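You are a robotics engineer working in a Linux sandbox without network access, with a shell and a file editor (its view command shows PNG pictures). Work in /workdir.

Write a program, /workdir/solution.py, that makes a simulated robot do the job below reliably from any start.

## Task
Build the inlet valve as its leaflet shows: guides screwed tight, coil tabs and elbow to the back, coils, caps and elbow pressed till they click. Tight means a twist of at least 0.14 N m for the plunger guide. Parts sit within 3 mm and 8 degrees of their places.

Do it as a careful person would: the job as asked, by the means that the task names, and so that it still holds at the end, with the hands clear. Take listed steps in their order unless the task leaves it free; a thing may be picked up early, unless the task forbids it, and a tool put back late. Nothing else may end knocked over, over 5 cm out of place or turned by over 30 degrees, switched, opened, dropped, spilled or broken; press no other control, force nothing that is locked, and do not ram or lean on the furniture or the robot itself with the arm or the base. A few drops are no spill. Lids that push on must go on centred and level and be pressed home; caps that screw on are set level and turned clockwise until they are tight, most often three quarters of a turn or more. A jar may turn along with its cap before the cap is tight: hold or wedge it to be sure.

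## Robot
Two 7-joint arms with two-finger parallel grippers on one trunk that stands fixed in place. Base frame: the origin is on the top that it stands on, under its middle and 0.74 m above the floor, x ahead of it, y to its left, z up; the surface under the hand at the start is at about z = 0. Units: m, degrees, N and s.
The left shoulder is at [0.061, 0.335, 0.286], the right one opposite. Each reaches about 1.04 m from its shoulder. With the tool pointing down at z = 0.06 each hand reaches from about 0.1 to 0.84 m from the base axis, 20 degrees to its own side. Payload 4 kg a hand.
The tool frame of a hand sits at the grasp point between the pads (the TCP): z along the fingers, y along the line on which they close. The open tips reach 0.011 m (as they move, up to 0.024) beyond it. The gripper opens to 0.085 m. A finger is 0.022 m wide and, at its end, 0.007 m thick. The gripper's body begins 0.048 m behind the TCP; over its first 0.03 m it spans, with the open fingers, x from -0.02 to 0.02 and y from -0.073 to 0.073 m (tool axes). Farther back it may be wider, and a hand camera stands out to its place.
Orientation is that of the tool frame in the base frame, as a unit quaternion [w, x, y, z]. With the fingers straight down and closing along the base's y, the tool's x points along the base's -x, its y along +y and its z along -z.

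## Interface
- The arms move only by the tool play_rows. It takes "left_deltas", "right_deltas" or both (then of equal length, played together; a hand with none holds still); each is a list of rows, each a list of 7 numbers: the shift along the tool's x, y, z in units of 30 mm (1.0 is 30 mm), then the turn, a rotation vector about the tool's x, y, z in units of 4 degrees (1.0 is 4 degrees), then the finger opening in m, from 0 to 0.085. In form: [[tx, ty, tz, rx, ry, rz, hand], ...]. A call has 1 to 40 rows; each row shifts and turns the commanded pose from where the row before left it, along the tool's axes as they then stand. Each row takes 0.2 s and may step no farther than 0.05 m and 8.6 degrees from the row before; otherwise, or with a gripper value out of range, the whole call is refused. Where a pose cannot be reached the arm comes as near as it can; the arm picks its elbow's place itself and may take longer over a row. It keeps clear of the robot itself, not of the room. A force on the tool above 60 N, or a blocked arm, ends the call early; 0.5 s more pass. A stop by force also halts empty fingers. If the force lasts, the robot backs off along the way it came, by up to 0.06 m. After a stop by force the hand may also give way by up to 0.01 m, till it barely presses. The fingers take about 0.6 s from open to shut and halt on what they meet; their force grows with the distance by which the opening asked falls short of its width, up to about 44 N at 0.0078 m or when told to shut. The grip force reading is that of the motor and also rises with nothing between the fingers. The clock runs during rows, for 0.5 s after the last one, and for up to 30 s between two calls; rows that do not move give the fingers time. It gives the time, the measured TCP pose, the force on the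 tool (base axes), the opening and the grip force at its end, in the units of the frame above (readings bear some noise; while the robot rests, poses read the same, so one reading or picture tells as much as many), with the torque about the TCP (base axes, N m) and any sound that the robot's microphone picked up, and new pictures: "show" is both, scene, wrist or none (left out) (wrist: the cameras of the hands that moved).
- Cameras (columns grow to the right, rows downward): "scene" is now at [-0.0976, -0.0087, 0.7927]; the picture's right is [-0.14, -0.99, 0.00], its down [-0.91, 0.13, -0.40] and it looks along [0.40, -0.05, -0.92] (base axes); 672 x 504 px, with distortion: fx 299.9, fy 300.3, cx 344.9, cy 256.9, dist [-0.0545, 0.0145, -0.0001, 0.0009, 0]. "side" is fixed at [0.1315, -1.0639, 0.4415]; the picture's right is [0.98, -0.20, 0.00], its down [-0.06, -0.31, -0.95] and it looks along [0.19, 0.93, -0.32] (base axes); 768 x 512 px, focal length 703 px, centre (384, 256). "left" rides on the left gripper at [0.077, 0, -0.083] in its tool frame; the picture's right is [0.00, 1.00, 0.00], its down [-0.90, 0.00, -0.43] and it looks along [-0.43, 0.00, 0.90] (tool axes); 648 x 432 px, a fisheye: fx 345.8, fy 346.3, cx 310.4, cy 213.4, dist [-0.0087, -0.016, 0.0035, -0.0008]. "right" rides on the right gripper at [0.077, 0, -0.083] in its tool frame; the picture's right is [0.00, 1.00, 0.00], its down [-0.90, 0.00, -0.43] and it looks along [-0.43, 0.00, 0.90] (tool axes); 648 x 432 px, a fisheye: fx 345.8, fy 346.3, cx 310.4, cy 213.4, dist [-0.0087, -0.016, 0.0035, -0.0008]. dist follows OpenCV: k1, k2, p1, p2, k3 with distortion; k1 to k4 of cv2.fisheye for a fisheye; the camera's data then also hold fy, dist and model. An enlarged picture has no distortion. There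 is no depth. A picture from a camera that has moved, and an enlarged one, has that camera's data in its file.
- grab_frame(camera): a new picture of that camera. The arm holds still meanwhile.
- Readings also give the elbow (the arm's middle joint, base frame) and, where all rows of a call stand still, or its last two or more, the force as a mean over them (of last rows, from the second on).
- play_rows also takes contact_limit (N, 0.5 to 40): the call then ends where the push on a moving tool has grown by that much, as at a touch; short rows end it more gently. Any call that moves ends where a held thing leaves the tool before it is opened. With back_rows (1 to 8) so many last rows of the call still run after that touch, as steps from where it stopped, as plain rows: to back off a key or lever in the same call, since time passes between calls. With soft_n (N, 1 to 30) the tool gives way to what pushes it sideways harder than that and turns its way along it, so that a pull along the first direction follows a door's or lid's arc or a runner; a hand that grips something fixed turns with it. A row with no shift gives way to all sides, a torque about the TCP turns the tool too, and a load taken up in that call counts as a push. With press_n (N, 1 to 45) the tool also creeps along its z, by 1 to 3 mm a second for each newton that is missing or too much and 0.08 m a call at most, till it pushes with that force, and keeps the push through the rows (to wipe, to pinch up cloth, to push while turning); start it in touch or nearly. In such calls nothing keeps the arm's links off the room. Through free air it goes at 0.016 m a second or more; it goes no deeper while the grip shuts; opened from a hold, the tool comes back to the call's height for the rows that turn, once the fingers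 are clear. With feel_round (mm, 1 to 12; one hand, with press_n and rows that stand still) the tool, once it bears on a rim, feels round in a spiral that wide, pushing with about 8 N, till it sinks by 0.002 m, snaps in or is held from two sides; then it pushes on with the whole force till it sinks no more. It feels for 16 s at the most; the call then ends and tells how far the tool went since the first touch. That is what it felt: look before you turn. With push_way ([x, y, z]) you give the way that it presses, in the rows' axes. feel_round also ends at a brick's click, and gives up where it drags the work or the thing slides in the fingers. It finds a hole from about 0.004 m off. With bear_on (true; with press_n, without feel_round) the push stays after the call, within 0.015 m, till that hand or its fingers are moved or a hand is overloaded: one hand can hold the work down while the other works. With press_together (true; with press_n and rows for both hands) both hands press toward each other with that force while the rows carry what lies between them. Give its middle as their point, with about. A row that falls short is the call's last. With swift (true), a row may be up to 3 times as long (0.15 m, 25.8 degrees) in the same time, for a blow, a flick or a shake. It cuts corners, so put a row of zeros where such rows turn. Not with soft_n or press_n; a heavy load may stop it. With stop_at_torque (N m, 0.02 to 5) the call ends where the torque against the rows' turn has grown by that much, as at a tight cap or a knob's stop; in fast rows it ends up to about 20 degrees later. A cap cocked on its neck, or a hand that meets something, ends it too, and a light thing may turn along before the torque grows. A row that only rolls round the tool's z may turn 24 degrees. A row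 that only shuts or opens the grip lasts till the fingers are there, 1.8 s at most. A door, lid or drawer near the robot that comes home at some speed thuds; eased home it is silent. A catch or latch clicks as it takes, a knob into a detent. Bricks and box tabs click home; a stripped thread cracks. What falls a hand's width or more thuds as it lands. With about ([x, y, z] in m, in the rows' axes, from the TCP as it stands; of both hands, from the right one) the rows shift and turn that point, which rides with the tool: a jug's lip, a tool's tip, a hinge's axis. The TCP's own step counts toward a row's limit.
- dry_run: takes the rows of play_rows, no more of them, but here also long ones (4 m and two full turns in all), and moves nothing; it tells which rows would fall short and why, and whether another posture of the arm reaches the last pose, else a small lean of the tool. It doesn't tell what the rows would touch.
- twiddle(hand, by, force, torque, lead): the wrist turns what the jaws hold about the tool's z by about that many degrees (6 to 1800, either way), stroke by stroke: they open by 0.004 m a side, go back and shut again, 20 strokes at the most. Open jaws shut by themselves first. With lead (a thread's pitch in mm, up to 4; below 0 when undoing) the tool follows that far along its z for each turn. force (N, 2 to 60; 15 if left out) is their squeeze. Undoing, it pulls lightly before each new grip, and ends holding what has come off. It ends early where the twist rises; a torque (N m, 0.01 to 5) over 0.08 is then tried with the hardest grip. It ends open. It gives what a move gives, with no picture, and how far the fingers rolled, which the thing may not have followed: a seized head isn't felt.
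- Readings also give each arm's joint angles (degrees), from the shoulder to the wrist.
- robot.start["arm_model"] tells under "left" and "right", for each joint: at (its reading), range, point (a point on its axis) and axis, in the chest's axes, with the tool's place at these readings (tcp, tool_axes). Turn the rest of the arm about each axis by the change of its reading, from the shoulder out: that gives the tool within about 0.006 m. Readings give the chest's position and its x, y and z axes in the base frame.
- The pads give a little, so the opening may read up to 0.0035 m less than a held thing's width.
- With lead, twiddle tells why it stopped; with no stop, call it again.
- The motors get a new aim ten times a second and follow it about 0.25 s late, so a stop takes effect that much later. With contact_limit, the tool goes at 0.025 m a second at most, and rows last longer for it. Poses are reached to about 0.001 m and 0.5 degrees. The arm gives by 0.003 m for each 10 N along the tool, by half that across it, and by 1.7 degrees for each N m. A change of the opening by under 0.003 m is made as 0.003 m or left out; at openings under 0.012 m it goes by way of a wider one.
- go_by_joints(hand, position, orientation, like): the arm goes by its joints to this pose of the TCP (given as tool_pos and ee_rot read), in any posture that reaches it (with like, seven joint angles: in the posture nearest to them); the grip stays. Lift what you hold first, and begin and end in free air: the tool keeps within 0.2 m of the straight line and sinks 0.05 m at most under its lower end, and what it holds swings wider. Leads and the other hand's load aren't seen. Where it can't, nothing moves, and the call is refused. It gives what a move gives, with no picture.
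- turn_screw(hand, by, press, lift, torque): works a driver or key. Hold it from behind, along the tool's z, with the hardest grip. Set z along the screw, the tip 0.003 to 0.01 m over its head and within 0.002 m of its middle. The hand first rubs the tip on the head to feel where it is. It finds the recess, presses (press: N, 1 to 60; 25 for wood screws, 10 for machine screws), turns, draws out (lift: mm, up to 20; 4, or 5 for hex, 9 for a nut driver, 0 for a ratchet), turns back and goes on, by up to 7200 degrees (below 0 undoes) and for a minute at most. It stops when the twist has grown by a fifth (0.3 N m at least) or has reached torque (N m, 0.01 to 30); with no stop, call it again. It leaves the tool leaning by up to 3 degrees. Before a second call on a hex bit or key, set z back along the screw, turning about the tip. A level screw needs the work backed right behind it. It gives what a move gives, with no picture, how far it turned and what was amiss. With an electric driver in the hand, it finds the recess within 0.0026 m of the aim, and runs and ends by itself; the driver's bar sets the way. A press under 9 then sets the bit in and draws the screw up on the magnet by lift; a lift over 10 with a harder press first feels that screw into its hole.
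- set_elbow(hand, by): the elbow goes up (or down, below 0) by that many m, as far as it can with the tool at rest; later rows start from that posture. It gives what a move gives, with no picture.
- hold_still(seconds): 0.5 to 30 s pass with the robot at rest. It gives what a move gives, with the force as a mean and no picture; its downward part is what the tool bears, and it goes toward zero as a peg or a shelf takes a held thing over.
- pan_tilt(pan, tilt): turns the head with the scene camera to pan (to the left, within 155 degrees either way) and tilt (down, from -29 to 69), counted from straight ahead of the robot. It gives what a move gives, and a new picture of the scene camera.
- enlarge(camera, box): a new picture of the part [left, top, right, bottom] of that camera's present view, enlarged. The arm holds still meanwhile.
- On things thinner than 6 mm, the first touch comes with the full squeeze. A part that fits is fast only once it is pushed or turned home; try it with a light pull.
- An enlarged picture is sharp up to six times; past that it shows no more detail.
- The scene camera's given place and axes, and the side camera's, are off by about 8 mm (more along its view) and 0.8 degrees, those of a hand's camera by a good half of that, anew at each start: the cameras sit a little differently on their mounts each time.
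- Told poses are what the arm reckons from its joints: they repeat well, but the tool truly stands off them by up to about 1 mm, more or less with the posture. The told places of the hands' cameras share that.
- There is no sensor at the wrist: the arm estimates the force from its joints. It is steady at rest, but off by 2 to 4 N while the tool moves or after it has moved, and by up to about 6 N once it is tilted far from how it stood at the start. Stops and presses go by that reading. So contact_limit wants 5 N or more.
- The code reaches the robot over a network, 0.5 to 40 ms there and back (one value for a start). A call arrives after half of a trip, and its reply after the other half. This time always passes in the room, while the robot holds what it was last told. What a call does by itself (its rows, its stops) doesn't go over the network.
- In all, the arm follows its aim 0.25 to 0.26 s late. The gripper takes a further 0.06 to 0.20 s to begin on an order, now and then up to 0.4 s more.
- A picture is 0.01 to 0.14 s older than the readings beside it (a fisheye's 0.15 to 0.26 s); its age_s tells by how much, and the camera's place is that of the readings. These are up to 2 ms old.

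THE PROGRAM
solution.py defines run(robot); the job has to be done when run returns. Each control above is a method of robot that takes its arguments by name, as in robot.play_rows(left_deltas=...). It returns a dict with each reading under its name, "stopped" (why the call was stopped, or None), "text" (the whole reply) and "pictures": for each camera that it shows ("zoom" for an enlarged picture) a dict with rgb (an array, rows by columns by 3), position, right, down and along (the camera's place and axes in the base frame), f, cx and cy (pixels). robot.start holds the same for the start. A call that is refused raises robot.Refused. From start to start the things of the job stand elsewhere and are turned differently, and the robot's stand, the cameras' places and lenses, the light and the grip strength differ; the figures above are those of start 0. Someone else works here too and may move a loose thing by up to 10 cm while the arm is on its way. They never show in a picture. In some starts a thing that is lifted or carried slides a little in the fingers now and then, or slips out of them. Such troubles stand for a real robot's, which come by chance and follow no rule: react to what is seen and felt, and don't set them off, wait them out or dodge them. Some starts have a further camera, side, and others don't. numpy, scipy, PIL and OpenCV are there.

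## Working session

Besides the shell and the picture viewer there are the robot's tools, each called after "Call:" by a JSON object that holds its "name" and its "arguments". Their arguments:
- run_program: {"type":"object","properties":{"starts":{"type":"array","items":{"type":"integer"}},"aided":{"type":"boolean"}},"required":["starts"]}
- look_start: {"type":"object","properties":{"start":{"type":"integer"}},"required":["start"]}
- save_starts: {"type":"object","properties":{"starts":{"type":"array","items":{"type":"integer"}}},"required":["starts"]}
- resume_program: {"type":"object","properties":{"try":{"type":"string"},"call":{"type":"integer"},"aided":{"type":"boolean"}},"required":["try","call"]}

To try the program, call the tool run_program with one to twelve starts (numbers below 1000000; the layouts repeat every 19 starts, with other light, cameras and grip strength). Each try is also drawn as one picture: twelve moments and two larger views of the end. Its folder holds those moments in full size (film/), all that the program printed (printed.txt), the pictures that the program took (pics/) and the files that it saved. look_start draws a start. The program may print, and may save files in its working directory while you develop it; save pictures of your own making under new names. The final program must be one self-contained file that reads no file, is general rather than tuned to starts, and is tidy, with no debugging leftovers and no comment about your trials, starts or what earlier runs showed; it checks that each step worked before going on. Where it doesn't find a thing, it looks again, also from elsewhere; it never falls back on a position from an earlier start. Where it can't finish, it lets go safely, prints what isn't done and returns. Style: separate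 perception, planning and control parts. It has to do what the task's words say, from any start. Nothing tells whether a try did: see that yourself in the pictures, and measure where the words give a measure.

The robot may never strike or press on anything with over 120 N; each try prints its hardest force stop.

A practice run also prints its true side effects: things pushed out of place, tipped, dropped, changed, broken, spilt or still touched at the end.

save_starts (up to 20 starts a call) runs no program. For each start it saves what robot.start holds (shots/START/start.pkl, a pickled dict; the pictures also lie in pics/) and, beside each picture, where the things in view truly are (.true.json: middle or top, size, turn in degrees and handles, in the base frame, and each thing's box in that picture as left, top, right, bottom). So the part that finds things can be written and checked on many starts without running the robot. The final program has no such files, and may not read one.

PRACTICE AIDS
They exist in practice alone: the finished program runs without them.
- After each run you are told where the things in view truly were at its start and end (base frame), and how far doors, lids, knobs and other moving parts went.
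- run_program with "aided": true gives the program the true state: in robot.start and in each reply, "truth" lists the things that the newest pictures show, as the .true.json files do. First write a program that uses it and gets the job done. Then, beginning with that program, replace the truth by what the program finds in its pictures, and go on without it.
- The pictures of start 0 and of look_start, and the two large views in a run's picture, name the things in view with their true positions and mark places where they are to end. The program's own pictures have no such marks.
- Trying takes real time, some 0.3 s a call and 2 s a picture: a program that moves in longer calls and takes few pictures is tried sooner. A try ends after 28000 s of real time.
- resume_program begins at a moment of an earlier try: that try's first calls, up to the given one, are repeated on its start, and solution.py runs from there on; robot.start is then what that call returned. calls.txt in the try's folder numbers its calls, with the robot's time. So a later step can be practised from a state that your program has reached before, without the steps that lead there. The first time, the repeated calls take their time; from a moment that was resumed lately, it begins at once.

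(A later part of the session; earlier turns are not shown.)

Call:
{"name": "run_program", "arguments": {"starts": [304,305,308,313,314,315,319,321]}}

```text
start 304: the program ran to its end; ended at 2024 s after 1066 calls; force stops 0; side effects: none; picture: runs/036_start304/film.png
truly, at the start (base frame, m): valve diaphragm middle [0.273, 0.237, 0.019], turned -95.0 degrees; steel plunger middle [0.16, -0.281, 0.015], turned 48.0 degrees; filter screen middle [0.308, 0.066, 0.021], turned -56.0 degrees; valve diaphragm middle [0.362, -0.375, 0.019], turned 84.0 degrees; steel plunger middle [0.329, 0.266, 0.026], turned -127.0 degrees; filter screen middle [0.308, -0.409, 0.021], turned -177.0 degrees; plunger guide middle [0.119, 0.158, 0.014], turned 165.0 degrees; red coil middle [0.22, -0.393, 0.027], turned 109.0 degrees; red dust cap middle [0.254, 0.081, 0.028], turned 127.0 degrees; plunger guide middle [0.261, -0.227, 0.025], turned -69.0 degrees; blue coil middle [0.328, 0.209, 0.027], turned 95.0 degrees; blue dust cap middle [0.374, -0.148, 0.028], turned -80.0 degrees; outlet elbow middle [0.404, -0.092, 0.02], turned 104.0 degrees; valve leaflet middle [0.62, -0.374, 0.133], turned -89.0 degrees; valve job board middle [0.341, -0.08, 0.017], turned -90.0 degrees; valve body middle [0.271, -0.08, 0.034], turned -90.0 degrees
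truly, at the end (base frame, m): valve diaphragm middle [0.372, -0.202, 0.059], turned 169.0 degrees; steel plunger middle [0.305, -0.191, 0.073], turned -52.0 degrees; filter screen middle [0.308, 0.066, 0.021], turned -56.0 degrees; valve diaphragm middle [0.305, -0.191, 0.059], turned -3.0 degrees; steel plunger middle [0.371, -0.201, 0.073], turned 150.0 degrees; filter screen middle [0.308, -0.409, 0.021], turned -177.0 degrees; plunger guide middle [0.372, -0.201, 0.078], turned 143.0 degrees; red coil middle [0.37, -0.21, 0.086], turned 171.0 degrees; red dust cap middle [0.254, 0.081, 0.028], turned 127.0 degrees; plunger guide middle [0.304, -0.191, 0.078], turned 94.0 degrees; blue coil middle [0.3, -0.266, 0.024], turned 82.0 degrees; blue dust cap middle [0.388, -0.271, 0.028], turned -87.0 degrees; outlet elbow middle [0.332, -0.24, 0.052], turned 172.0 degrees
Setback: the right hand was stopped on its way up: stopped in row 3 (right hand): the held thing left the tool; the commanded pose is now the measured one.
Setback: the valve is not where it was.
Setback: the valve is not to be seen.
Setback: the valve is not to be seen.
Setback: the valve is not to be seen.
Setback: the valve is not to be seen.
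Setback: the valve is not to be seen.
Setback: the valve is not to be seen.
Setback: the valve is not to be seen.
Giving up: too many setbacks.
Not done: blue coil (blue seat), screen (red inlet), screen (blue inlet), red cap (red inlet), blue cap (blue inlet)

start 305: the program ran to its end; ended at 1748 s after 961 calls; force stops 0; side effects: none; picture: runs/036_start305/film.png
truly, at the start (base frame, m): valve diaphragm middle [0.259, 0.273, 0.019], turned -165.0 degrees; steel plunger middle [0.166, -0.135, 0.004], turned -90.0 degrees; filter screen middle [0.31, 0.276, 0.021], turned 25.0 degrees; valve diaphragm middle [0.333, -0.13, 0.019], turned 8.0 degrees; steel plunger middle [0.312, 0.22, 0.026], turned -29.0 degrees; filter screen middle [0.401, -0.225, 0.021], turned 7.0 degrees; plunger guide middle [0.26, 0.122, 0.025], turned -3.0 degrees; red coil middle [0.15, -0.317, 0.016], turned 99.0 degrees; red dust cap middle [0.164, 0.111, 0.017], turned 57.0 degrees; plunger guide middle [0.282, -0.172, 0.025], turned -88.0 degrees; blue coil middle [0.426, -0.041, 0.027], turned -30.0 degrees; blue dust cap middle [0.299, -0.361, 0.028], turned -22.0 degrees; outlet elbow middle [0.451, 0.134, 0.02], turned 69.0 degrees; valve body middle [0.271, -0.03, 0.034], turned -90.0 degrees; valve job board middle [0.341, -0.03, 0.017], turned -90.0 degrees; valve leaflet middle [0.617, -0.287, 0.133], turned -90.0 degrees
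truly, at the end (base frame, m): valve diaphragm middle [0.286, 0.004, 0.059], turned -168.0 degrees; steel plunger middle [0.286, -0.064, 0.073], turned 139.0 degrees; filter screen middle [0.239, -0.064, 0.055], turned 24.0 degrees; valve diaphragm middle [0.286, -0.064, 0.059], turned 9.0 degrees; steel plunger middle [0.286, 0.004, 0.073], turned -31.0 degrees; filter screen middle [0.238, 0.004, 0.055], turned 6.0 degrees; plunger guide middle [0.287, -0.064, 0.078], turned -155.0 degrees; red coil middle [0.295, 0.004, 0.086], turned -88.0 degrees; red dust cap middle [0.239, 0.004, 0.052], turned 56.0 degrees; plunger guide middle [0.287, 0.004, 0.078], turned 75.0 degrees; blue coil middle [0.295, -0.064, 0.086], turned -90.0 degrees; blue dust cap middle [0.239, -0.064, 0.052], turned -19.0 degrees; outlet elbow middle [0.33, -0.03, 0.052], turned -91.0 degrees
Setback: the screen is not where it was.
The valve is built.

start 308: the program ran to its end; ended at 1787 s after 988 calls; force stops 0; side effects: none; picture: runs/036_start308/film.png
truly, at the start (base frame, m): valve diaphragm middle [0.174, 0.175, 0.013], turned -89.0 degrees; steel plunger middle [0.233, 0.069, 0.026], turned 141.0 degrees; filter screen middle [0.331, 0.229, 0.021], turned 74.0 degrees; valve diaphragm middle [0.288, -0.344, 0.019], turned 66.0 degrees; steel plunger middle [0.37, 0.022, 0.026], turned -159.0 degrees; filter screen middle [0.425, -0.195, 0.021], turned 79.0 degrees; plunger guide middle [0.141, 0.248, 0.014], turned 127.0 degrees; red coil middle [0.15, -0.217, 0.016], turned 119.0 degrees; red dust cap middle [0.14, -0.09, 0.017], turned -8.0 degrees; plunger guide middle [0.144, -0.42, 0.014], turned 152.0 degrees; blue coil middle [0.406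, -0.034, 0.027], turned -59.0 degrees; blue dust cap middle [0.365, -0.392, 0.028], turned -89.0 degrees; outlet elbow middle [0.399, 0.121, 0.02], turned 131.0 degrees; valve leaflet middle [0.615, -0.328, 0.133], turned -91.0 degrees; valve job board middle [0.341, -0.08, 0.017], turned -90.0 degrees; valve body middle [0.271, -0.08, 0.034], turned -90.0 degrees
truly, at the end (base frame, m): valve diaphragm middle [0.283, -0.033, 0.059], turned -158.0 degrees; steel plunger middle [0.283, -0.034, 0.073], turned 125.0 degrees; filter screen middle [0.228, -0.096, 0.056], turned 69.0 degrees; valve diaphragm middle [0.276, -0.101, 0.059], turned 64.0 degrees; steel plunger middle [0.276, -0.101, 0.073], turned -155.0 degrees; filter screen middle [0.236, -0.028, 0.055], turned 73.0 degrees; plunger guide middle [0.283, -0.033, 0.078], turned -49.0 degrees; red coil middle [0.292, -0.034, 0.086], turned -97.0 degrees; red dust cap middle [0.235, -0.028, 0.052], turned -14.0 degrees; plunger guide middle [0.276, -0.101, 0.078], turned 159.0 degrees; blue coil middle [0.284, -0.102, 0.086], turned -99.0 degrees; blue dust cap middle [0.228, -0.096, 0.052], turned -95.0 degrees; outlet elbow middle [0.323, -0.072, 0.052], turned -99.0 degrees
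Setback: the valve is not where it was.
The valve is built.

start 313: the program ran to its end; ended at 1883 s after 1044 calls; force stops 0; side effects: none; picture: runs/036_start313/film.png
truly, at the start (base frame, m): valve diaphragm middle [0.16, 0.251, 0.009], turned 105.0 degrees; steel plunger middle [0.165, -0.104, 0.004], turned 88.0 degrees; filter screen middle [0.319, 0.173, 0.021], turned 77.0 degrees; valve diaphragm middle [0.379, -0.171, 0.019], turned 169.0 degrees; steel plunger middle [0.336, 0.236, 0.026], turned -64.0 degrees; filter screen middle [0.417, -0.066, 0.021], turned -169.0 degrees; plunger guide middle [0.165, 0.313, 0.014], turned -125.0 degrees; red coil middle [0.155, -0.031, 0.016], turned -38.0 degrees; red dust cap middle [0.144, 0.175, 0.016], turned 101.0 degrees; plunger guide middle [0.175, -0.299, 0.021], turned -179.0 degrees; blue coil middle [0.416, 0.093, 0.027], turned 167.0 degrees; blue dust cap middle [0.388, -0.26, 0.028], turned 43.0 degrees; outlet elbow middle [0.374, 0.297, 0.02], turned 171.0 degrees; valve job board middle [0.341, 0.02, 0.017], turned -90.0 degrees; valve leaflet middle [0.611, -0.25, 0.133], turned -90.0 degrees; valve body middle [0.271, 0.02, 0.034], turned -90.0 degrees
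truly, at the end (base frame, m): valve diaphragm middle [0.287, 0.054, 0.059], turned 121.0 degrees; steel plunger middle [0.287, -0.013, 0.073], turned -50.0 degrees; filter screen middle [0.239, 0.054, 0.055], turned 77.0 degrees; valve diaphragm middle [0.287, -0.014, 0.059], turned 169.0 degrees; steel plunger middle [0.287, 0.055, 0.073], turned -64.0 degrees; filter screen middle [0.24, -0.014, 0.055], turned -170.0 degrees; plunger guide middle [0.288, 0.054, 0.078], turned 34.0 degrees; red coil middle [0.296, 0.054, 0.086], turned -90.0 degrees; red dust cap middle [0.24, 0.054, 0.052], turned 36.0 degrees; plunger guide middle [0.288, -0.014, 0.078], turned 69.0 degrees; blue coil middle [0.296, -0.014, 0.086], turned -91.0 degrees; blue dust cap middle [0.24, -0.014, 0.052], turned 42.0 degrees; outlet elbow middle [0.331, 0.02, 0.052], turned -90.0 degrees
Setback: the red cap has slid too far in the fingers.
The valve is built.

start 314: the program ran to its end; ended at 1855 s after 1039 calls; force stops 0; side effects: none; picture: runs/036_start314/film.png
truly, at the start (base frame, m): valve diaphragm middle [0.151, 0.28, 0.009], turned 84.0 degrees; steel plunger middle [0.169, -0.16, 0.015], turned 84.0 degrees; filter screen middle [0.31, 0.321, 0.021], turned -92.0 degrees; valve diaphragm middle [0.364, -0.096, 0.019], turned -104.0 degrees; steel plunger middle [0.364, 0.277, 0.026], turned 24.0 degrees; filter screen middle [0.349, -0.256, 0.021], turned 146.0 degrees; plunger guide middle [0.238, 0.386, 0.025], turned -113.0 degrees; red coil middle [0.266, -0.205, 0.027], turned -42.0 degrees; red dust cap middle [0.146, 0.328, 0.016], turned 84.0 degrees; plunger guide middle [0.143, 0.001, 0.014], turned -158.0 degrees; blue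 coil middle [0.431, 0.291, 0.027], turned 179.0 degrees; blue dust cap middle [0.415, -0.024, 0.028], turned -111.0 degrees; outlet elbow middle [0.311, 0.26, 0.02], turned -140.0 degrees; valve body middle [0.271, 0.07, 0.034], turned -90.0 degrees; valve job board middle [0.341, 0.07, 0.017], turned -90.0 degrees; valve leaflet middle [0.617, -0.19, 0.133], turned -90.0 degrees
truly, at the end (base frame, m): valve diaphragm middle [0.287, 0.104, 0.059], turned -120.0 degrees; steel plunger middle [0.287, 0.036, 0.073], turned 84.0 degrees; filter screen middle [0.239, 0.104, 0.056], turned -91.0 degrees; valve diaphragm middle [0.287, 0.036, 0.059], turned -104.0 degrees; steel plunger middle [0.287, 0.105, 0.073], turned 25.0 degrees; filter screen middle [0.239, 0.036, 0.055], turned 131.0 degrees; plunger guide middle [0.287, 0.036, 0.078], turned 116.0 degrees; red coil middle [0.295, 0.104, 0.086], turned -90.0 degrees; red dust cap middle [0.239, 0.104, 0.052], turned 56.0 degrees; plunger guide middle [0.287, 0.104, 0.078], turned -146.0 degrees; blue coil middle [0.295, 0.036, 0.086], turned -91.0 degrees; blue dust cap middle [0.239, 0.036, 0.052], turned -111.0 degrees; outlet elbow middle [0.331, 0.07, 0.052], turned -90.0 degrees
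The valve is built.

start 315: the program ran to its end; ended at 1818 s after 1002 calls; force stops 0; side effects: none; picture: runs/036_start315/film.png
truly, at the start (base frame, m): valve diaphragm middle [0.144, 0.312, 0.008], turned 26.0 degrees; steel plunger middle [0.265, 0.231, 0.026], turned -42.0 degrees; filter screen middle [0.401, 0.195, 0.021], turned 5.0 degrees; valve diaphragm middle [0.365, -0.115, 0.019], turned -77.0 degrees; steel plunger middle [0.349, 0.353, 0.026], turned -100.0 degrees; filter screen middle [0.3, -0.085, 0.021], turned -173.0 degrees; plunger guide middle [0.125, 0.07, 0.014], turned 158.0 degrees; red coil middle [0.275, -0.17, 0.027], turned 93.0 degrees; red dust cap middle [0.153, 0.383, 0.016], turned 91.0 degrees; plunger guide middle [0.141, -0.021, 0.014], turned -67.0 degrees; blue coil middle [0.438, 0.111, 0.027], turned -50.0 degrees; blue dust cap middle [0.351, -0.232, 0.028], turned 167.0 degrees; outlet elbow middle [0.412, 0.046, 0.02], turned -161.0 degrees; valve body middle [0.271, 0.07, 0.034], turned -90.0 degrees; valve job board middle [0.341, 0.07, 0.017], turned -90.0 degrees; valve leaflet middle [0.621, -0.179, 0.133], turned -90.0 degrees
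truly, at the end (base frame, m): valve diaphragm middle [0.288, 0.103, 0.059], turned 22.0 degrees; steel plunger middle [0.287, 0.035, 0.073], turned -78.0 degrees; filter screen middle [0.239, 0.036, 0.055], turned 4.0 degrees; valve diaphragm middle [0.287, 0.035, 0.059], turned -77.0 degrees; steel plunger middle [0.288, 0.103, 0.073], turned -101.0 degrees; filter screen middle [0.24, 0.104, 0.055], turned -173.0 degrees; plunger guide middle [0.288, 0.103, 0.078], turned -105.0 degrees; red coil middle [0.296, 0.103, 0.086], turned -88.0 degrees; red dust cap middle [0.24, 0.104, 0.052], turned 18.0 degrees; plunger guide middle [0.287, 0.035, 0.078], turned -91.0 degrees; blue coil middle [0.296, 0.035, 0.086], turned -90.0 degrees; blue dust cap middle [0.239, 0.036, 0.052], turned 167.0 degrees; outlet elbow middle [0.331, 0.069, 0.052], turned -89.0 degrees
Setback: the right hand was stopped on its way up: stopped in row 2 (right hand): the held thing left the tool; the commanded pose is now the measured one.
The valve is built.

start 319: the program ran to its end; ended at 1781 s after 994 calls; force stops 0; side effects: none; picture: runs/036_start319/film.png
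truly, at the start (base frame, m): valve diaphragm middle [0.202, 0.117, 0.019], turned 168.0 degrees; steel plunger middle [0.261, -0.342, 0.026], turned -158.0 degrees; filter screen middle [0.465, 0.048, 0.021], turned 48.0 degrees; valve diaphragm middle [0.287, -0.384, 0.019], turned -44.0 degrees; steel plunger middle [0.416, -0.119, 0.026], turned 121.0 degrees; filter screen middle [0.331, -0.198, 0.021], turned 2.0 degrees; plunger guide middle [0.128, 0.153, 0.014], turned 159.0 degrees; red coil middle [0.142, -0.309, 0.013], turned 107.0 degrees; red dust cap middle [0.212, 0.24, 0.028], turned -92.0 degrees; plunger guide middle [0.175, -0.417, 0.018], turned -20.0 degrees; blue coil middle [0.408, -0.05, 0.027], turned -59.0 degrees; blue dust cap middle [0.424, -0.158, 0.028], turned 176.0 degrees; outlet elbow middle [0.386, 0.135, 0.02], turned -38.0 degrees; valve job board middle [0.341, -0.08, 0.017], turned -90.0 degrees; valve leaflet middle [0.611, -0.35, 0.133], turned -90.0 degrees; valve body middle [0.271, -0.08, 0.034], turned -90.0 degrees
truly, at the end (base frame, m): valve diaphragm middle [0.288, -0.114, 0.059], turned 164.0 degrees; steel plunger middle [0.288, -0.114, 0.073], turned -155.0 degrees; filter screen middle [0.239, -0.114, 0.055], turned 47.0 degrees; valve diaphragm middle [0.288, -0.047, 0.059], turned -47.0 degrees; steel plunger middle [0.288, -0.047, 0.073], turned 121.0 degrees; filter screen middle [0.24, -0.046, 0.055], turned 3.0 degrees; plunger guide middle [0.288, -0.046, 0.078], turned -150.0 degrees; red coil middle [0.297, -0.046, 0.086], turned -89.0 degrees; red dust cap middle [0.24, -0.046, 0.052], turned -92.0 degrees; plunger guide middle [0.288, -0.114, 0.078], turned 116.0 degrees; blue coil middle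 [0.296, -0.114, 0.086], turned -91.0 degrees; blue dust cap middle [0.24, -0.114, 0.052], turned 176.0 degrees; outlet elbow middle [0.332, -0.08, 0.052], turned -89.0 degrees
The valve is built.

start 321: the program ran to its end; ended at 1735 s after 953 calls; force stops 0; side effects: none; picture: runs/036_start321/film.png
truly, at the start (base frame, m): valve diaphragm middle [0.136, 0.191, 0.008], turned -83.0 degrees; steel plunger middle [0.128, -0.096, 0.015], turned 137.0 degrees; filter screen middle [0.455, 0.04, 0.021], turned -62.0 degrees; valve diaphragm middle [0.296, -0.416, 0.019], turned -91.0 degrees; steel plunger middle [0.318, 0.132, 0.026], turned 73.0 degrees; filter screen middle [0.339, -0.409, 0.021], turned -147.0 degrees; plunger guide middle [0.243, 0.248, 0.027], turned 82.0 degrees; red coil middle [0.148, -0.213, 0.016], turned 101.0 degrees; red dust cap middle [0.237, 0.059, 0.028], turned 171.0 degrees; plunger guide middle [0.285, -0.263, 0.025], turned -38.0 degrees; blue coil middle [0.415, -0.069, 0.027], turned 124.0 degrees; blue dust cap middle [0.394, -0.276, 0.028], turned 60.0 degrees; outlet elbow middle [0.323, 0.24, 0.02], turned -176.0 degrees; valve job board middle [0.341, -0.08, 0.017], turned -90.0 degrees; valve body middle [0.271, -0.08, 0.034], turned -90.0 degrees; valve leaflet middle [0.611, -0.35, 0.133], turned -90.0 degrees
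truly, at the end (base frame, m): valve diaphragm middle [0.288, -0.046, 0.059], turned -84.0 degrees; steel plunger middle [0.287, -0.046, 0.073], turned 136.0 degrees; filter screen middle [0.239, -0.114, 0.056], turned -63.0 degrees; valve diaphragm middle [0.287, -0.115, 0.059], turned -87.0 degrees; steel plunger middle [0.287, -0.115, 0.073], turned 73.0 degrees; filter screen middle [0.24, -0.046, 0.055], turned -178.0 degrees; plunger guide middle [0.287, -0.114, 0.078], turned -107.0 degrees; red coil middle [0.296, -0.046, 0.086], turned -90.0 degrees; red dust cap middle [0.24, -0.046, 0.052], turned 171.0 degrees; plunger guide middle [0.288, -0.046, 0.078], turned -116.0 degrees; blue coil middle [0.296, -0.114, 0.086], turned -91.0 degrees; blue dust cap middle [0.239, -0.114, 0.052], turned 59.0 degrees; outlet elbow middle [0.331, -0.081, 0.052], turned -91.0 degrees
The valve is built.
```

```bash
cd /workdir; ls runs/036_start304; grep -n "SETBACK\|=== DO" runs/036_start304/log.txt | tail -22; echo; grep -n "SETBACK" runs/036_start308/log.txt runs/036_start305/log.txt runs/036_start313/log.txt runs/036_start315/log.txt; cat lg.sh
```

```text
calls.txt
elb.pkl
film
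film.png
log.pkl
log.txt
pics
printed.txt
solution.py
states.pkl
330:1620.7  115 === DO blue coil (blue seat) attempt 1 call 883 MB 440
333:1638.8  117 !!! SETBACK the valve is not where it was call 892
334:1671.7  133 !!! SETBACK the valve is not to be seen call 907
335:1675.4  133 === DO blue coil (blue seat) attempt 2 call 908 MB 440
338:1682.7  135 !!! SETBACK the valve is not where it was call 913
339:1716.2  152 !!! SETBACK the valve is not to be seen call 927
340:1720.0  152 === DO blue coil (blue seat) attempt 3 call 928 MB 440
343:1728.7  154 !!! SETBACK the valve is not where it was call 934
344:1760.0  170 !!! SETBACK the valve is not to be seen call 948
345:1763.6  170 === DO blue coil (blue seat) attempt 4 call 949 MB 440
348:1794.5  172 !!! SETBACK the valve is not where it was call 963
349:1840.7  187 !!! SETBACK the valve is not to be seen call 982
350:1844.2  187 === DO blue coil (blue seat) attempt 5 call 983 MB 440
353:1860.0  189 !!! SETBACK the valve is not where it was call 991
354:1917.7  204 !!! SETBACK the valve is not to be seen call 1015
355:1921.0  204 === DO blue coil (blue seat) attempt 6 call 1016 MB 440
358:1928.2  206 !!! SETBACK the valve is not where it was call 1021
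359:1964.6  221 !!! SETBACK the valve is not to be seen call 1038
360:1968.0  221 === DO blue coil (blue seat) attempt 7 call 1039 MB 440
363:1978.2  223 !!! SETBACK the valve is not where it was call 1045
364:2018.4  238 !!! SETBACK the valve is not to be seen call 1063
365:2018.4  238 !!! SETBACK too many setbacks call 1063

runs/036_start308/log.txt:280:1239.7   76 !!! SETBACK the valve is not where it was call 652
runs/036_start308/log.txt:287:1265.2   78 !!! SETBACK the valve is not where it was call 665
runs/036_start305/log.txt:16: 160.0   26 !!! SETBACK go_by_joints was refused: it found no way there; nothing moved call 87
runs/036_start305/log.txt:17: 163.0   26 !!! SETBACK go_by_joints was refused: it found no way there; nothing moved call 88
runs/036_start305/log.txt:318:1330.5   83 !!! SETBACK the screen is not where it was call 703
runs/036_start313/log.txt:55: 304.1   35 !!! SETBACK go_by_joints was refused: it found no way there; nothing moved call 170
runs/036_start313/log.txt:393:1539.2  109 !!! SETBACK the red cap has slid too far in the fingers call 851
runs/036_start315/log.txt:108: 466.8   41 !!! SETBACK the right hand was stopped on its way up: stopped in row 2 (right hand): the held thing left the tool; the commanded pose is now the measured one call 261
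#!/bin/sh
# lg.sh run from to [width] : compact log (valve tracking lines only when they fail)
f=$(ls -d runs/$1)/log.txt
sed -n "$2,$3p" $f | grep -v HOPERR | grep -v "  valve v\[[0-9]*\] \[" | sed -e "s/^ *[0-9.]* *[0-9]* *//; s/play_rows //; s/{'contact_limit': 7}/low/; s/  */ /g; s/\[ /[/g; s/ \]/]/g; s/stopped in row [0-9]* ([a-z]* hand): //; s/'//g; s/the force on the tool changed.*//; s/ tilt 0 hd -*0//g; s/\([0-9]\)\. /\1 /g" | cut -c1-${4:-150}
```

View /workdir/runs/036_start304/film.png

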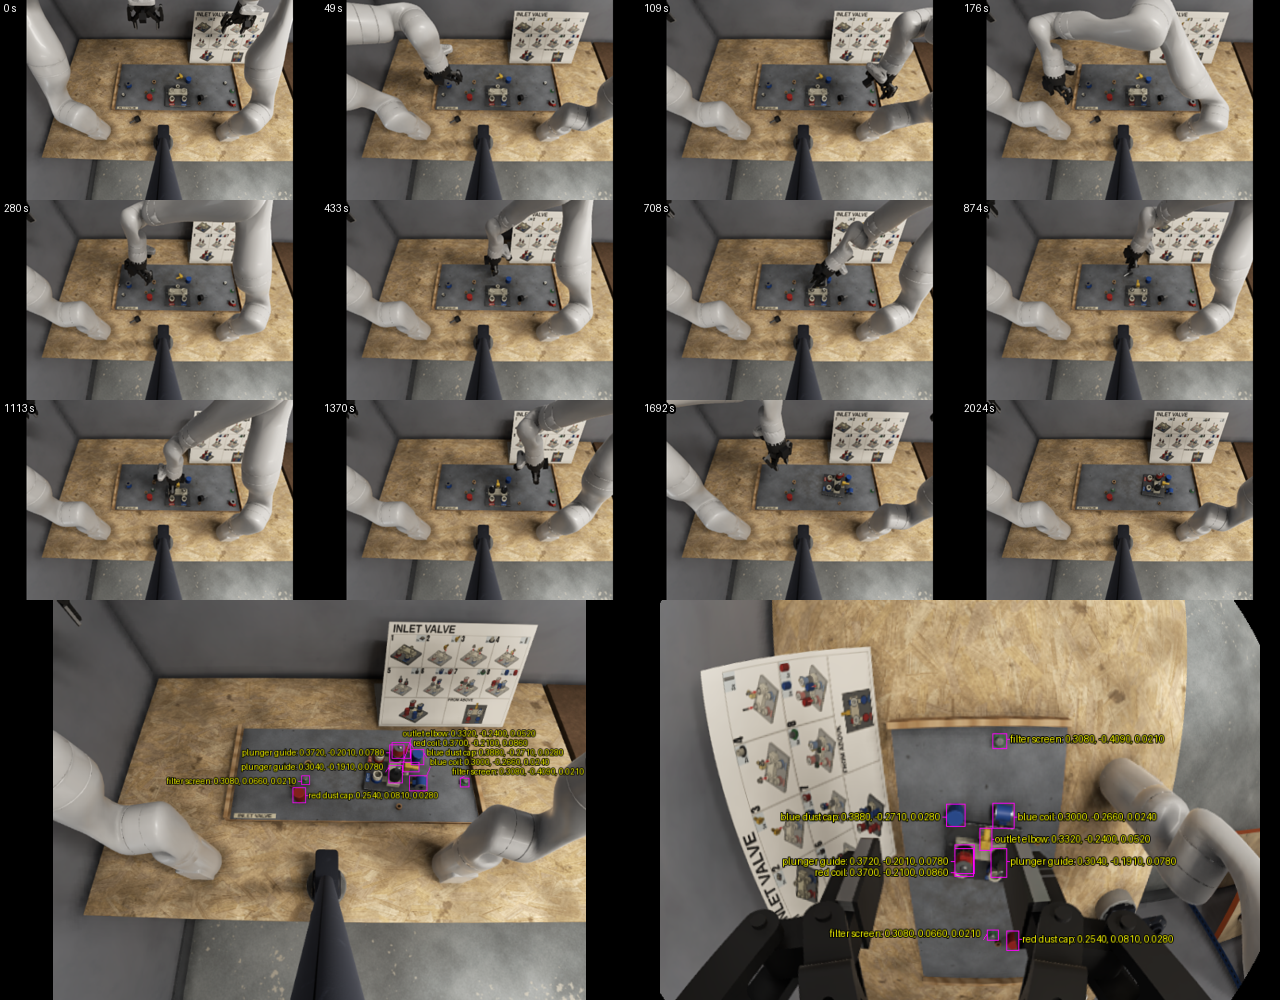

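```bash
cd /workdir && sed -n 296,336p runs/036_start304/log.txt | cut -c1-230; echo; sed -n 860,895p runs/036_start304/calls.txt | cut -c1-220
```

```text
1505.5  109   misfit [0.3 0.8] [ 0.4 -0.2]
1508.7  109   grip 18.0 -> 18.4 g 0.1 F [ 1.4 -0.7 -1.2] Tz -0.2 dT 0.00
1511.1  109   valve v[159] [1.1 0.5 0.1 0.2] 0.57
1517.5  109   #825 l play_rows {'contact_limit': 7} [287.5 -45.7 127.8] F [ 0.1 -1.   0.4] Tz -0.14 w 18.4 g 0.2 STOP stopped in row 9 (left hand): the force on the tool changed by as much  
1517.5  109   lower [ 0.3  0.7 -2.5 -0.  -0.1  0. ]
1519.6  109   #826 l play_rows {'press_n': 18} [287.9 -46.2 127.4] F [-1.6  2.9 18.6] Tz -0.15 w 18.8 g 0.2   
1521.7  109   #827 l play_rows {'press_n': 30} [287.7 -45.9 126.4] F [-3.9  5.  30. ] Tz -0.07 w 17.2 g 8.5  HEARD snap 
1522.5  109   #828 l play_rows {} [287.8 -45.9 129.4] F [ 0.7 -0.5 -1.2] Tz -0.22 w 18.0 g 0.0 STOP stopped in row 2 (left hand): the held thing left the tool; the comman  
1530.8  110   valve v[160] [-0.3  0.2 -1.  -0.3] 0.52
1530.8  110   valve v[161] [-1.6 -0.1 -0.8 -0.2] 0.56
1530.8  111   seated v[160, 161] red coil@[295.1 -45.3  85.8] tilt 1 hd -1 sup 0.63 sh 0.60 
1530.8  111   misfit [0.1 0.3] [ 0.7 -0.4]
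1530.8  111 === DO blue coil (blue seat) attempt 0 call 834 MB 440
1542.1  112 study v[162, 163] blue coil@[328.  210.2  27. ] tilt 0 hd -175 sup 0.50 sh 0.48
1542.1  113 plan left final True lean 0/0 open 48.0/48.0 cost 0.5 goal [ 286.5 -113.    69.5] grip [ 0.   0.  30.9] 
1544.5  113   grip 48.0 -> 48.0 g 0.0 F [ 1.8  0.6 -0.1] Tz -0.08 dT 0.01
1552.7  113   hoverfit v[164] [ 0.4 -0.8 -0. ] 0.73 was 0.5
1556.8  113   #850 l play_rows {'contact_limit': 7} [335.4 210.6  42.3] F [ 0.6 -0.7  1.4] Tz -0.15 w 48.0 g 0.1   
1556.8  113   lower [ 0.5  0.9 -0.4  0.2 -0.1 -0.2]
1558.7  113   grip 23.0 -> 30.8 g 42.4 F [ 0.2  0.6 -0.2] Tz -0.22 dT 0.07
1579.2  113   load v[165] [ 1.2 -0.5  0.9] 1 0.54 
1579.2  113   valve v[165] [0.5 0.1 0.1 0.1] 0.56
1586.5  113   #867 l play_rows {'contact_limit': 7} [ 286.4 -114.1  122.8] F [ 1.1 -1.8  0.8] Tz -0.16 w 30.8 g 43.4 STOP stopped in row 17 (left hand): the force on the tool changed by as muc  
1586.5  113   lower [ -0.1   0.2 -22.   -0.   -0.3   0.3]
1595.5  113   #868 l play_rows {'press_n': 9, 'feel_round': 3} [ 286.9 -114.5  122.9] F [0.  0.3 1.2] Tz -0.12 w 30.8 g 43.0 STOP stopped in row 4 (left hand): it sank and bears again, or is held from  
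1595.5  114   valve v[166] [-0.9 -0.5 -0.4 -0. ] 0.58
1595.5  114   load v[166] [-0.1 -0.4 -0.1] 0 0.54 
1595.5  114   engaged False [ 0.4 20.7] [0.3 0.3]
1598.0  114   load v[167] [0.2 0.2 0.1] 4 0.45 
1598.0  115   valve v[167] None None
1598.0  115 !!! SETBACK the valve is not where it was call 872
1618.2  115   #881 l play_rows {'contact_limit': 7} [ 318.7 -241.2  100.8] F [0.3 0.3 1. ] Tz -0.16 w 30.0 g 40.5 STOP stopped in row 3 (left hand): the force on the tool changed by as much  
1618.2  115   lower [  0.1  -0.2 -64.9  -0.    0.1   0. ]
1619.5  115   grip 48.0 -> 48.4 g 0.1 F [0.6 0.  0.6] Tz -0.12 dT -0.04
1620.7  115 === DO blue coil (blue seat) attempt 1 call 883 MB 440
1638.8  116   valve v[168] None None
1638.8  117   valve v[169] None None
1638.8  117 !!! SETBACK the valve is not where it was call 892
1671.7  133 !!! SETBACK the valve is not to be seen call 907
1675.4  133 === DO blue coil (blue seat) attempt 2 call 908 MB 440
1682.7  134   valve v[176] None None

860 1575.7 s go_by_joints
861 1578.2 s go_by_joints
862 1579.2 s play_rows
863 1579.3 s enlarge
864 1580.7 s play_rows
865 1581.6 s play_rows
866 1582.5 s play_rows
867 1586.5 s play_rows
868 1595.5 s play_rows
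869 1595.5 s enlarge
870 1597.0 s play_rows
871 1598.0 s play_rows
872 1598.0 s enlarge
873 1600.8 s play_rows
874 1603.3 s go_by_joints
875 1605.8 s go_by_joints
876 1608.2 s go_by_joints
877 1610.7 s go_by_joints
878 1613.0 s go_by_joints
879 1616.3 s go_by_joints
880 1617.2 s play_rows
881 1618.2 s play_rows
882 1619.5 s play_rows
883 1620.7 s play_rows
884 1623.2 s go_by_joints
885 1623.2 s enlarge
886 1625.9 s go_by_joints
887 1628.5 s go_by_joints
888 1631.1 s go_by_joints
889 1633.7 s go_by_joints
890 1636.2 s go_by_joints
891 1638.8 s go_by_joints
892 1638.8 s enlarge
893 1643.1 s go_by_joints
894 1643.1 s enlarge
895 1647.5 s go_by_joints
```

```bash
cd /workdir && sed -n 255,295p runs/036_start308/log.txt | cut -c1-230; echo; sed -n 628,655p runs/036_start308/calls.txt | cut -c1-200
```

```text
1159.9   73   grip 43.4 -> 43.6 g 0.1 F [ 1.  -1.5 -0.6] Tz -0.19 dT 0.11
1161.9   73   grip 29.9 -> 35.3 g 21.8 F [-1.  -0.4 -0.8] Tz -0.09 dT 0.01
1164.3   73   grip 43.4 -> 43.2 g 0.1 F [ 1.3 -1.5  1.5] Tz -0.23 dT 0.47
1176.2   73   valve v[105] [ 0.4 -0.4  0.1 -0. ] 0.56
1176.2   73   valve v[106] [ 0.8  0.9  0.2 -0.1] 0.52
1176.2   74   seated v[105, 106] guide@[ 287.6 -114.3   78.2] tilt 0 hd 1 sup 0.50 sh 0.44 
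1176.2   74   misfit [0.2 0.1] [0.3 0. ]
1176.2   74 === DO red coil (red seat) attempt 0 call 616 MB 426
1183.9   74 study v[107, 108] red coil@[ 150.2 -216.6   16. ] tilt 0 hd -150 sup 0.61 sh 0.53
1183.9   75 plan left final True lean 0/0 open 48.0/48.0 cost 0.8 goal [287.  -46.2  70.5] grip [ 0.   0.  30.9] 
1185.8   75   grip 48.0 -> 48.5 g 0.1 F [ 2.7 -0.2  0.3] Tz -0.25 dT 0.00
1203.8   75   hoverfit v[109] [-0.2 -0.6  0. ] 0.74 was 0.61
1208.9   75   #635 l play_rows {'contact_limit': 7} [ 157.1 -213.7   31.1] F [0.1 0.5 0.8] Tz -0.09 w 48.5 g 0.1   
1208.9   75   lower [-0.2 -0.4 -0.2  0.  -0.1 -0.3]
1210.2   75   grip 23.0 -> 30.7 g 33.8 F [1.7 1.2 1.3] Tz -0.13 dT 0.04
1224.9   75   load v[110] [ 0.1  0.1 -0. ] 1 0.52 
1224.9   75   valve v[110] [ 0.7  0.3  0.3 -0.2] 0.51
1230.0   75   #648 l play_rows {'contact_limit': 7} [287.2 -45.8 121.9] F [-0.5  0.1  2.7] Tz -0.1 w 30.7 g 33.6 STOP stopped in row 17 (left hand): the force on the tool changed by as muc  
1230.0   75   lower [  0.4   0.1 -21.2  -0.    0.3  -0. ]
1237.8   75   #649 l play_rows {'press_n': 9, 'feel_round': 3} [286.3 -45.6 122.1] F [1.  0.2 2. ] Tz -0.19 w 30.7 g 33.7 STOP stopped in row 4 (left hand): it sank and bears again, or is held from  
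1237.8   75   valve v[111] [ 0.5 -0.1 -0.2  0.1] 0.51
1237.8   75   load v[111] [ 0.4 -0.1  0.2] 1 0.51 
1237.8   75   engaged False [ 0.5 20.4] [ 1.3 -0.6]
1239.7   76   load v[112] [ 0.5 -0.3  0.3] 4 0.38 
1239.7   76   valve v[112] None None
1239.7   76 !!! SETBACK the valve is not where it was call 652
1255.0   76   #658 l play_rows {'contact_limit': 7} [ 321.5 -240.8   46.4] F [2.1 0.1 1.2] Tz -0.21 w 30.0 g 25.8 STOP stopped in row 31 (left hand): the force on the tool changed by as muc  
1255.0   76   lower [ -0.3  -0.4 -10.4  -0.    0.    0. ]
1256.1   77   grip 48.0 -> 48.5 g 0.1 F [1.9 0.1 0.9] Tz -0.21 dT 0.00
1257.8   77 === DO red coil (red seat) attempt 1 call 660 MB 426
1265.2   77   valve v[113] None None
1265.2   78   valve v[114] None None
1265.2   78 !!! SETBACK the valve is not where it was call 665
1277.5   80   valve v[116] [-0.8  1.4  0.7  0.2] 0.53
1277.5   80   valve v[117] [-0.5 -0.1 -0.3  0.2] 0.56
1277.5   81   seated v[116, 117] None 
1296.4   83 stock wanting {}
1304.0   84 study v[120, 121] red coil@[ 319.8 -238.1   27. ] tilt 0 hd 51 sup 0.39 sh 0.48
1304.0   84 plan left final True lean 0/0 open 48.0/48.0 cost 0.7 goal [282.8 -32.9  70.4] grip [ 0.   0.  30.9] 
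1306.0   84   grip 48.0 -> 48.5 g 0.1 F [ 0.3 -0.4  0.2] Tz -0.19 dT 0.01
1309.1   84   hoverfit v[122] [ 0.4  1.1 -0. ] 0.76 was 0.39

628 1199.9 s go_by_joints
629 1202.5 s go_by_joints
630 1203.8 s play_rows
631 1203.8 s enlarge
632 1204.8 s play_rows
633 1205.7 s play_rows
634 1206.6 s play_rows
635 1208.9 s play_rows
636 1210.2 s play_rows
637 1211.5 s play_rows
638 1212.6 s play_rows
639 1213.6 s play_rows
640 1214.7 s play_rows
641 1217.1 s go_by_joints
642 1219.3 s go_by_joints
643 1221.7 s go_by_joints
644 1224.0 s go_by_joints
645 1224.9 s play_rows
646 1224.9 s enlarge
647 1226.1 s play_rows
648 1230.0 s play_rows
649 1237.8 s play_rows
650 1237.8 s enlarge
651 1239.7 s play_rows
652 1239.7 s enlarge
653 1241.5 s play_rows
654 1242.5 s play_rows
655 1244.8 s go_by_joints
```

```bash
cd /workdir && cat src/i_handling.py
```

```text
# ======================================================================================
# Control, part 3: handling the parts
# ======================================================================================

class Fitter:
    """Takes parts, puts them down, sets them in and fastens them. Each method checks its own work."""

    def __init__(self, scout):
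        self.scout = scout
        self.last_place = None  # where a part was last handled

    @property
    def bench(self):
        return self.scout.bench

    def take(self, plan, original):
        arm, thing = self.scout.use(plan.arm), plan.thing
        self.last_place = thing.middle
        tool = thing.pose @ plan.grip
        top = carry(thing.pose, np.vstack(thing.kind.model.lattices))[:, 2].max()
        height = max(top + 8 * MM - hand_cloud(plan.opening).lowest(tool), 25 * MM)
        arm.grip(plan.opening)
        arm.travel(self.bench, raised(tool, height), tool)
        view = arm.picture(self.bench, thing.middle, thing.radius + 20 * MM)
        view = view.behind(*self.bench.blinds(thing.middle, thing.radius))
        seen = fit_thing(thing, [view], (3, 2, 1), SLIDING)
        if seen.support < max(0.22, 0.5 * thing.support) or np.linalg.norm(seen.middle - thing.middle) > 4 * MM:
            raise Setback(f"the {thing.kind.name} is not where it was")
        tool = seen.pose @ plan.grip
        arm.settle(raised(tool, height))
        if arm.lower(tool) > 2.5 * MM:
            raise Setback(f"the hand met something on its way down to the {thing.kind.name}")
        short = move_between(arm.pose, tool)[:3] * (1, 0, 1)
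        width = arm.grip(plan.width - (5.5 * MM if thing.kind.delicate else 9 * MM))
        self.bench.loose.remove(original)
        if not -4.5 * MM < width - plan.width < 1.5 * MM:
            arm.let_go(plan.opening)
            raise Setback(f"the fingers did not shut well on the {thing.kind.name}")
        arm.load, arm.held_width = Thing(thing.kind, shifts(short) @ inverse(plan.grip)), plan.width
        if arm.rise(height)["stopped"]:
            raise Setback(f"the {thing.kind.name} did not come up")

    def track_load(self, arm, view):
        load = follow_load(arm.load, view)
        if load is None:
            raise Setback(f"the {arm.load.kind.name} cannot be made out in the fingers")
        arm.load = load

    def hover(self, plan, goal_for, height, sight):
        """Brings the load over its goal, as pictures show both; returns the tool pose for the goal.

        goal_for() is the load's goal by the latest knowledge, and sight(view) adds to that.
        """
        arm = plan.arm
        tool = goal_for() @ inverse(arm.load.pose)
        for _ in range(4):
            arm.travel(self.bench, raised(tool, height), tool)
            middle = carry(arm.pose, arm.load.middle)
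            view = arm.picture(self.bench, middle - height / 2 * UP, 45 * MM + height / 3)
            self.track_load(arm, view)
            sight(view.behind((arm.load.kind.model, arm.pose @ arm.load.pose)))
            tool = goal_for() @ inverse(arm.load.pose)
            if hand_cloud(plan.width).clearance(tool[None], self.bench.obstacles(arm.side))[0] < -1.5 * MM:
                raise Setback(f"the {arm.load.kind.name} has slid too far in the fingers")
            if arm.is_at(raised(tool, height), 3 * MM, 3):
                arm.settle(raised(tool, height))
                return tool
        raise Setback(f"the {arm.load.kind.name} does not keep still in the fingers")

    def put_down(self, plan):
        arm, kind = plan.arm, plan.thing.kind
        resting = Thing(kind, plan.goal)

        def check_spot(view):
            for thing in glimpse(view, self.bench):
                if thing.sure and np.linalg.norm(thing.middle - resting.middle) < thing.radius + resting.radius + 0.01:
                    self.scout.note([thing])
                    raise Setback(f"something lies where the {kind.name} was to go")

        tool = self.hover(plan, lambda: plan.goal, 25 * MM, check_spot)
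        self.last_place = resting.middle
        if arm.lower(raised(tool, -0.5 * MM)) > 9 * MM:
            self.bench.shunned.append(resting.middle)
            raise Setback(f"the {kind.name} met something on its way down")
        arm.let_go(plan.release)
        arm.rise(2 * resting.radius)
        self.bench.loose.append(resting)

    def set_in(self, plan, step):
        arm, spun = plan.arm, inverse(self.bench.valve.pose) @ plan.goal
        self.last_place = plan.goal[:3, 3]
        self.scout.forget_sounds()
        for _ in range(3):
            tool = self.hover(plan, lambda: self.bench.valve.pose @ spun, step.clear + 8 * MM,
                              self.scout.track_valve)
            arm.lower(raised(tool, -1 * MM), step.entry + 4 * MM)
            if arm.pose[2, 3] - tool[2, 3] > step.proud:
                arm.press(9, 4, feel_round=3)
            if self.scout.heard_click() or self.sits_in(arm, step):
                arm.let_go(plan.release)
                arm.rise(step.kind.height + 5 * MM)
                return
            arm.rise(tool[2, 3] + step.clear + 8 * MM - arm.pose[2, 3])
        raise Setback(f"the {step} does not go in")

    def sits_in(self, arm, step):
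        """Whether the part, still in the fingers, is in its place as far as it goes with a light push."""
        view = arm.picture(self.bench, carry(arm.pose, arm.load.middle), 50 * MM)
        self.scout.track_valve(view.behind((step.kind.model, arm.pose @ arm.load.pose)))
        self.track_load(arm, view.behind(self.bench.valve.body))
        return Misfit.glimpsed(step, self.bench.valve, arm.pose @ arm.load.pose, view.eye).engaged(step)

    def reach_over(self, step, height, opening, swing=0, headings=range(0, 360, 5)):
        """Brings upright fingers over a fitted part; returns the arm and its pose with the tips at that height."""
        valve = dataclasses.replace(self.bench.valve, kind=valve_with(self.scout.others(step)))
        arm, chosen = plan_upright(self.scout.arms, dataclasses.replace(self.bench, valve=valve), step, height, opening,
                                   self.scout.dice, headings, swing)
        above = step.kind.height + step.proud + 13 * MM - height
        self.scout.use(arm).grip(opening)
        arm.travel(self.bench, raised(upright_pose(valve, step, height, opening, chosen), above))
        self.scout.track_valve(arm.picture(self.bench, carry(valve.pose, step.home[:3, 3]), 60 * MM))
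        tool = upright_pose(self.bench.valve, step, height, opening, chosen)
        arm.settle(raised(tool, above))
        return arm, tool

    def straddle(self, step, *where, **how):
        """Brings upright fingers down on both sides of a fitted part."""
        arm, tool = self.reach_over(step, *where, **how)
        if arm.lower(tool) > 3 * MM:
            raise Setback(f"the fingers met the {step} on their way down")
        return arm, tool

    def turn_true(self, step, misfit):
        """Takes the part by its sides where it sits, and turns it to face the back."""
        width = step.kind.side_width
        arm, _ = self.straddle(step, step.kind.height + misfit.height - 15 * MM, width + 12 * MM,
                               swing=misfit.turned, headings=(misfit.turned, misfit.turned + 180))
        arm.grip(width - 5 * MM)
        arm.play(arm.moves([arm.pose @ turn("z", misfit.turned)], swing=3) + [np.zeros(6)])
        arm.grip(width + 12 * MM)
        arm.rise(35 * MM)

    def press(self, step, forces):
        """Presses on the part's top with the finger tips, ever harder, until it clicks."""
        arm, tool = self.reach_over(step, step.kind.height, step.kind.press_opening)
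        highest = step.proud + (4 * MM if step.fastening else 8 * MM)
        if arm.lower(raised(tool, -1 * MM), highest) > highest:
            raise Setback(f"the fingers met the {step} too high up")
        for force in forces:
            arm.press(min(force, 45))
            if force > 45:
                arm.follow([raised(arm.pose, (45 - force) * ARM_GIVE)], MM)
            if self.scout.heard_click():
                break
        arm.rise(30 * MM)

    def screw_home(self, step):
        """Spins the guide down by its stem."""
        stem = step.kind.holds[0].width
        arm, tool = self.straddle(step, 34 * MM, stem + 9 * MM, swing=200)
        arm.grip(stem - 3 * MM)
        arm.play(np.tile([0, 0, 0, 0, 0, np.radians(7.5)], (12, 1)), press_n=6, stop_at_torque=0.3)
        for _ in range(5):
            reply = arm.call("twiddle", hand=arm.side, by=1260, force=20, torque=0.15, lead=THREAD_PITCH / MM)
            arm.opening = float(arm.reading("width"))
            if reply["stopped"] and abs(reply["fingers rolled"]) < 200 or arm.pose[2, 3] < tool[2, 3] - 8 * MM:
                break
        arm.grip(stem + 12 * MM)
        arm.rise(40 * MM)

    def tighten(self, step):
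        """Turns the guide by its nut until the twist, read as the fingers let go, is well over what is asked.

        The pads slip over the nut's ribs, so the strokes end at different places on them.
        """
        nut = step.kind.holds[1].width
        arm, tool = self.straddle(step, 7.5 * MM, nut + 8 * MM, swing=20)
        proofs = 0
        for start, stroke in ((0, 20), (0, 14), (7, 10), (0, 8), (3, 8), (11, 8), (0, 6), (5, 8)) * 2:
            arm.settle(tool @ turn("z", start))
            arm.grip(nut - 5.5 * MM)
            arm.play(np.tile([0, 0, 0, 0, 0, np.radians(2)], (stroke // 2, 1)))
            held = arm.reading("wrist_torque")[2]
            arm.grip(nut + 8 * MM)
            proofs += held - arm.reading("wrist_torque")[2] > 1.7 * TIGHT
            if proofs == 3:
                break
        arm.rise(60 * MM)
        if proofs < 3:
            raise Setback(f"the {step} is not tight")

    def clear_hands(self):
        """After a setback: lifts the hands, and lays what they hold on the board."""
        for arm in self.scout.arms:
            if not arm.load and arm.opening > 5 * MM and arm.reading("grasp_force") > 1.5:
                arm.grip(arm.opening + 14 * MM)     # something is wedged between the fingers
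            if not arm.parked:
                arm.rise(np.clip(0.12 - arm.cloud.lowest(arm.pose), 0, 70 * MM))
            if arm.load:
                self.last_place = carry(arm.pose, arm.load.middle)
                if arm.reading("grasp_force") > 8:
                    self.lay_aside(arm)
                arm.let_go(arm.held_width + 16 * MM)
                arm.rise(np.clip(0.1 - arm.cloud.lowest(arm.pose), 0, 70 * MM))

    def lay_aside(self, arm):
        spots, costs = free_spots(self.bench, Thing(arm.load.kind, arm.pose @ arm.load.pose))
        poses = (shifts(spots + 0.09 * UP)[:, None] @ turns("z", range(0, 360, 30)) @ TOOL_DOWN).reshape(-1, 4, 4)
        costs = np.repeat(costs, 12) + arm.kinematics.strain(poses) + self.scout.dice(len(poses))
        costs[arm.cloud.clearance(raised(poses, -40 * MM), self.bench.obstacles(arm.side)[1:]) < 5 * MM] += 10
        arm.travel(self.bench, poses[costs.argmin()])
        arm.lower(raised(arm.pose, BOARD_TOP + 2 * MM - hand_cloud(arm.gap).lowest(arm.pose)), 45 * MM)
        self.last_place = arm.pose[:3, 3]
```

```bash
cd /workdir && cat dev/sv.py | head -40; python3 dev/sv.py 036_start304 165 166 167 -raw
```

```text
"""sv.py run i j k ... : montage of logged views with their fits -> pics/a.png"""
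import sys; sys.path.insert(0,'dev')
from data import *
L=load(sys.argv[1]); ims=[]; idx=[int(a) for a in sys.argv[2:] if a.isdigit()]
for i in idx:
    l=L[i]; im=bgr(l['view'])
    if '-raw' not in sys.argv:
        for k,p in l['fits']: draw(im,l['view'],KINDS[k].model,p)
    if '-v' in sys.argv: draw(im,l['view'],valve_with(tuple(LEAFLET[k] for k in l['fitted'])).model,l['valve'],(255,0,255))
    cv2.putText(im,str(i),(4,24),0,.9,(0,255,0),2); ims.append(im)
n=min(len(ims),4 if len(ims)<13 else 6); mont(ims,'pics/a.png',n,min(648,1900//n))
```

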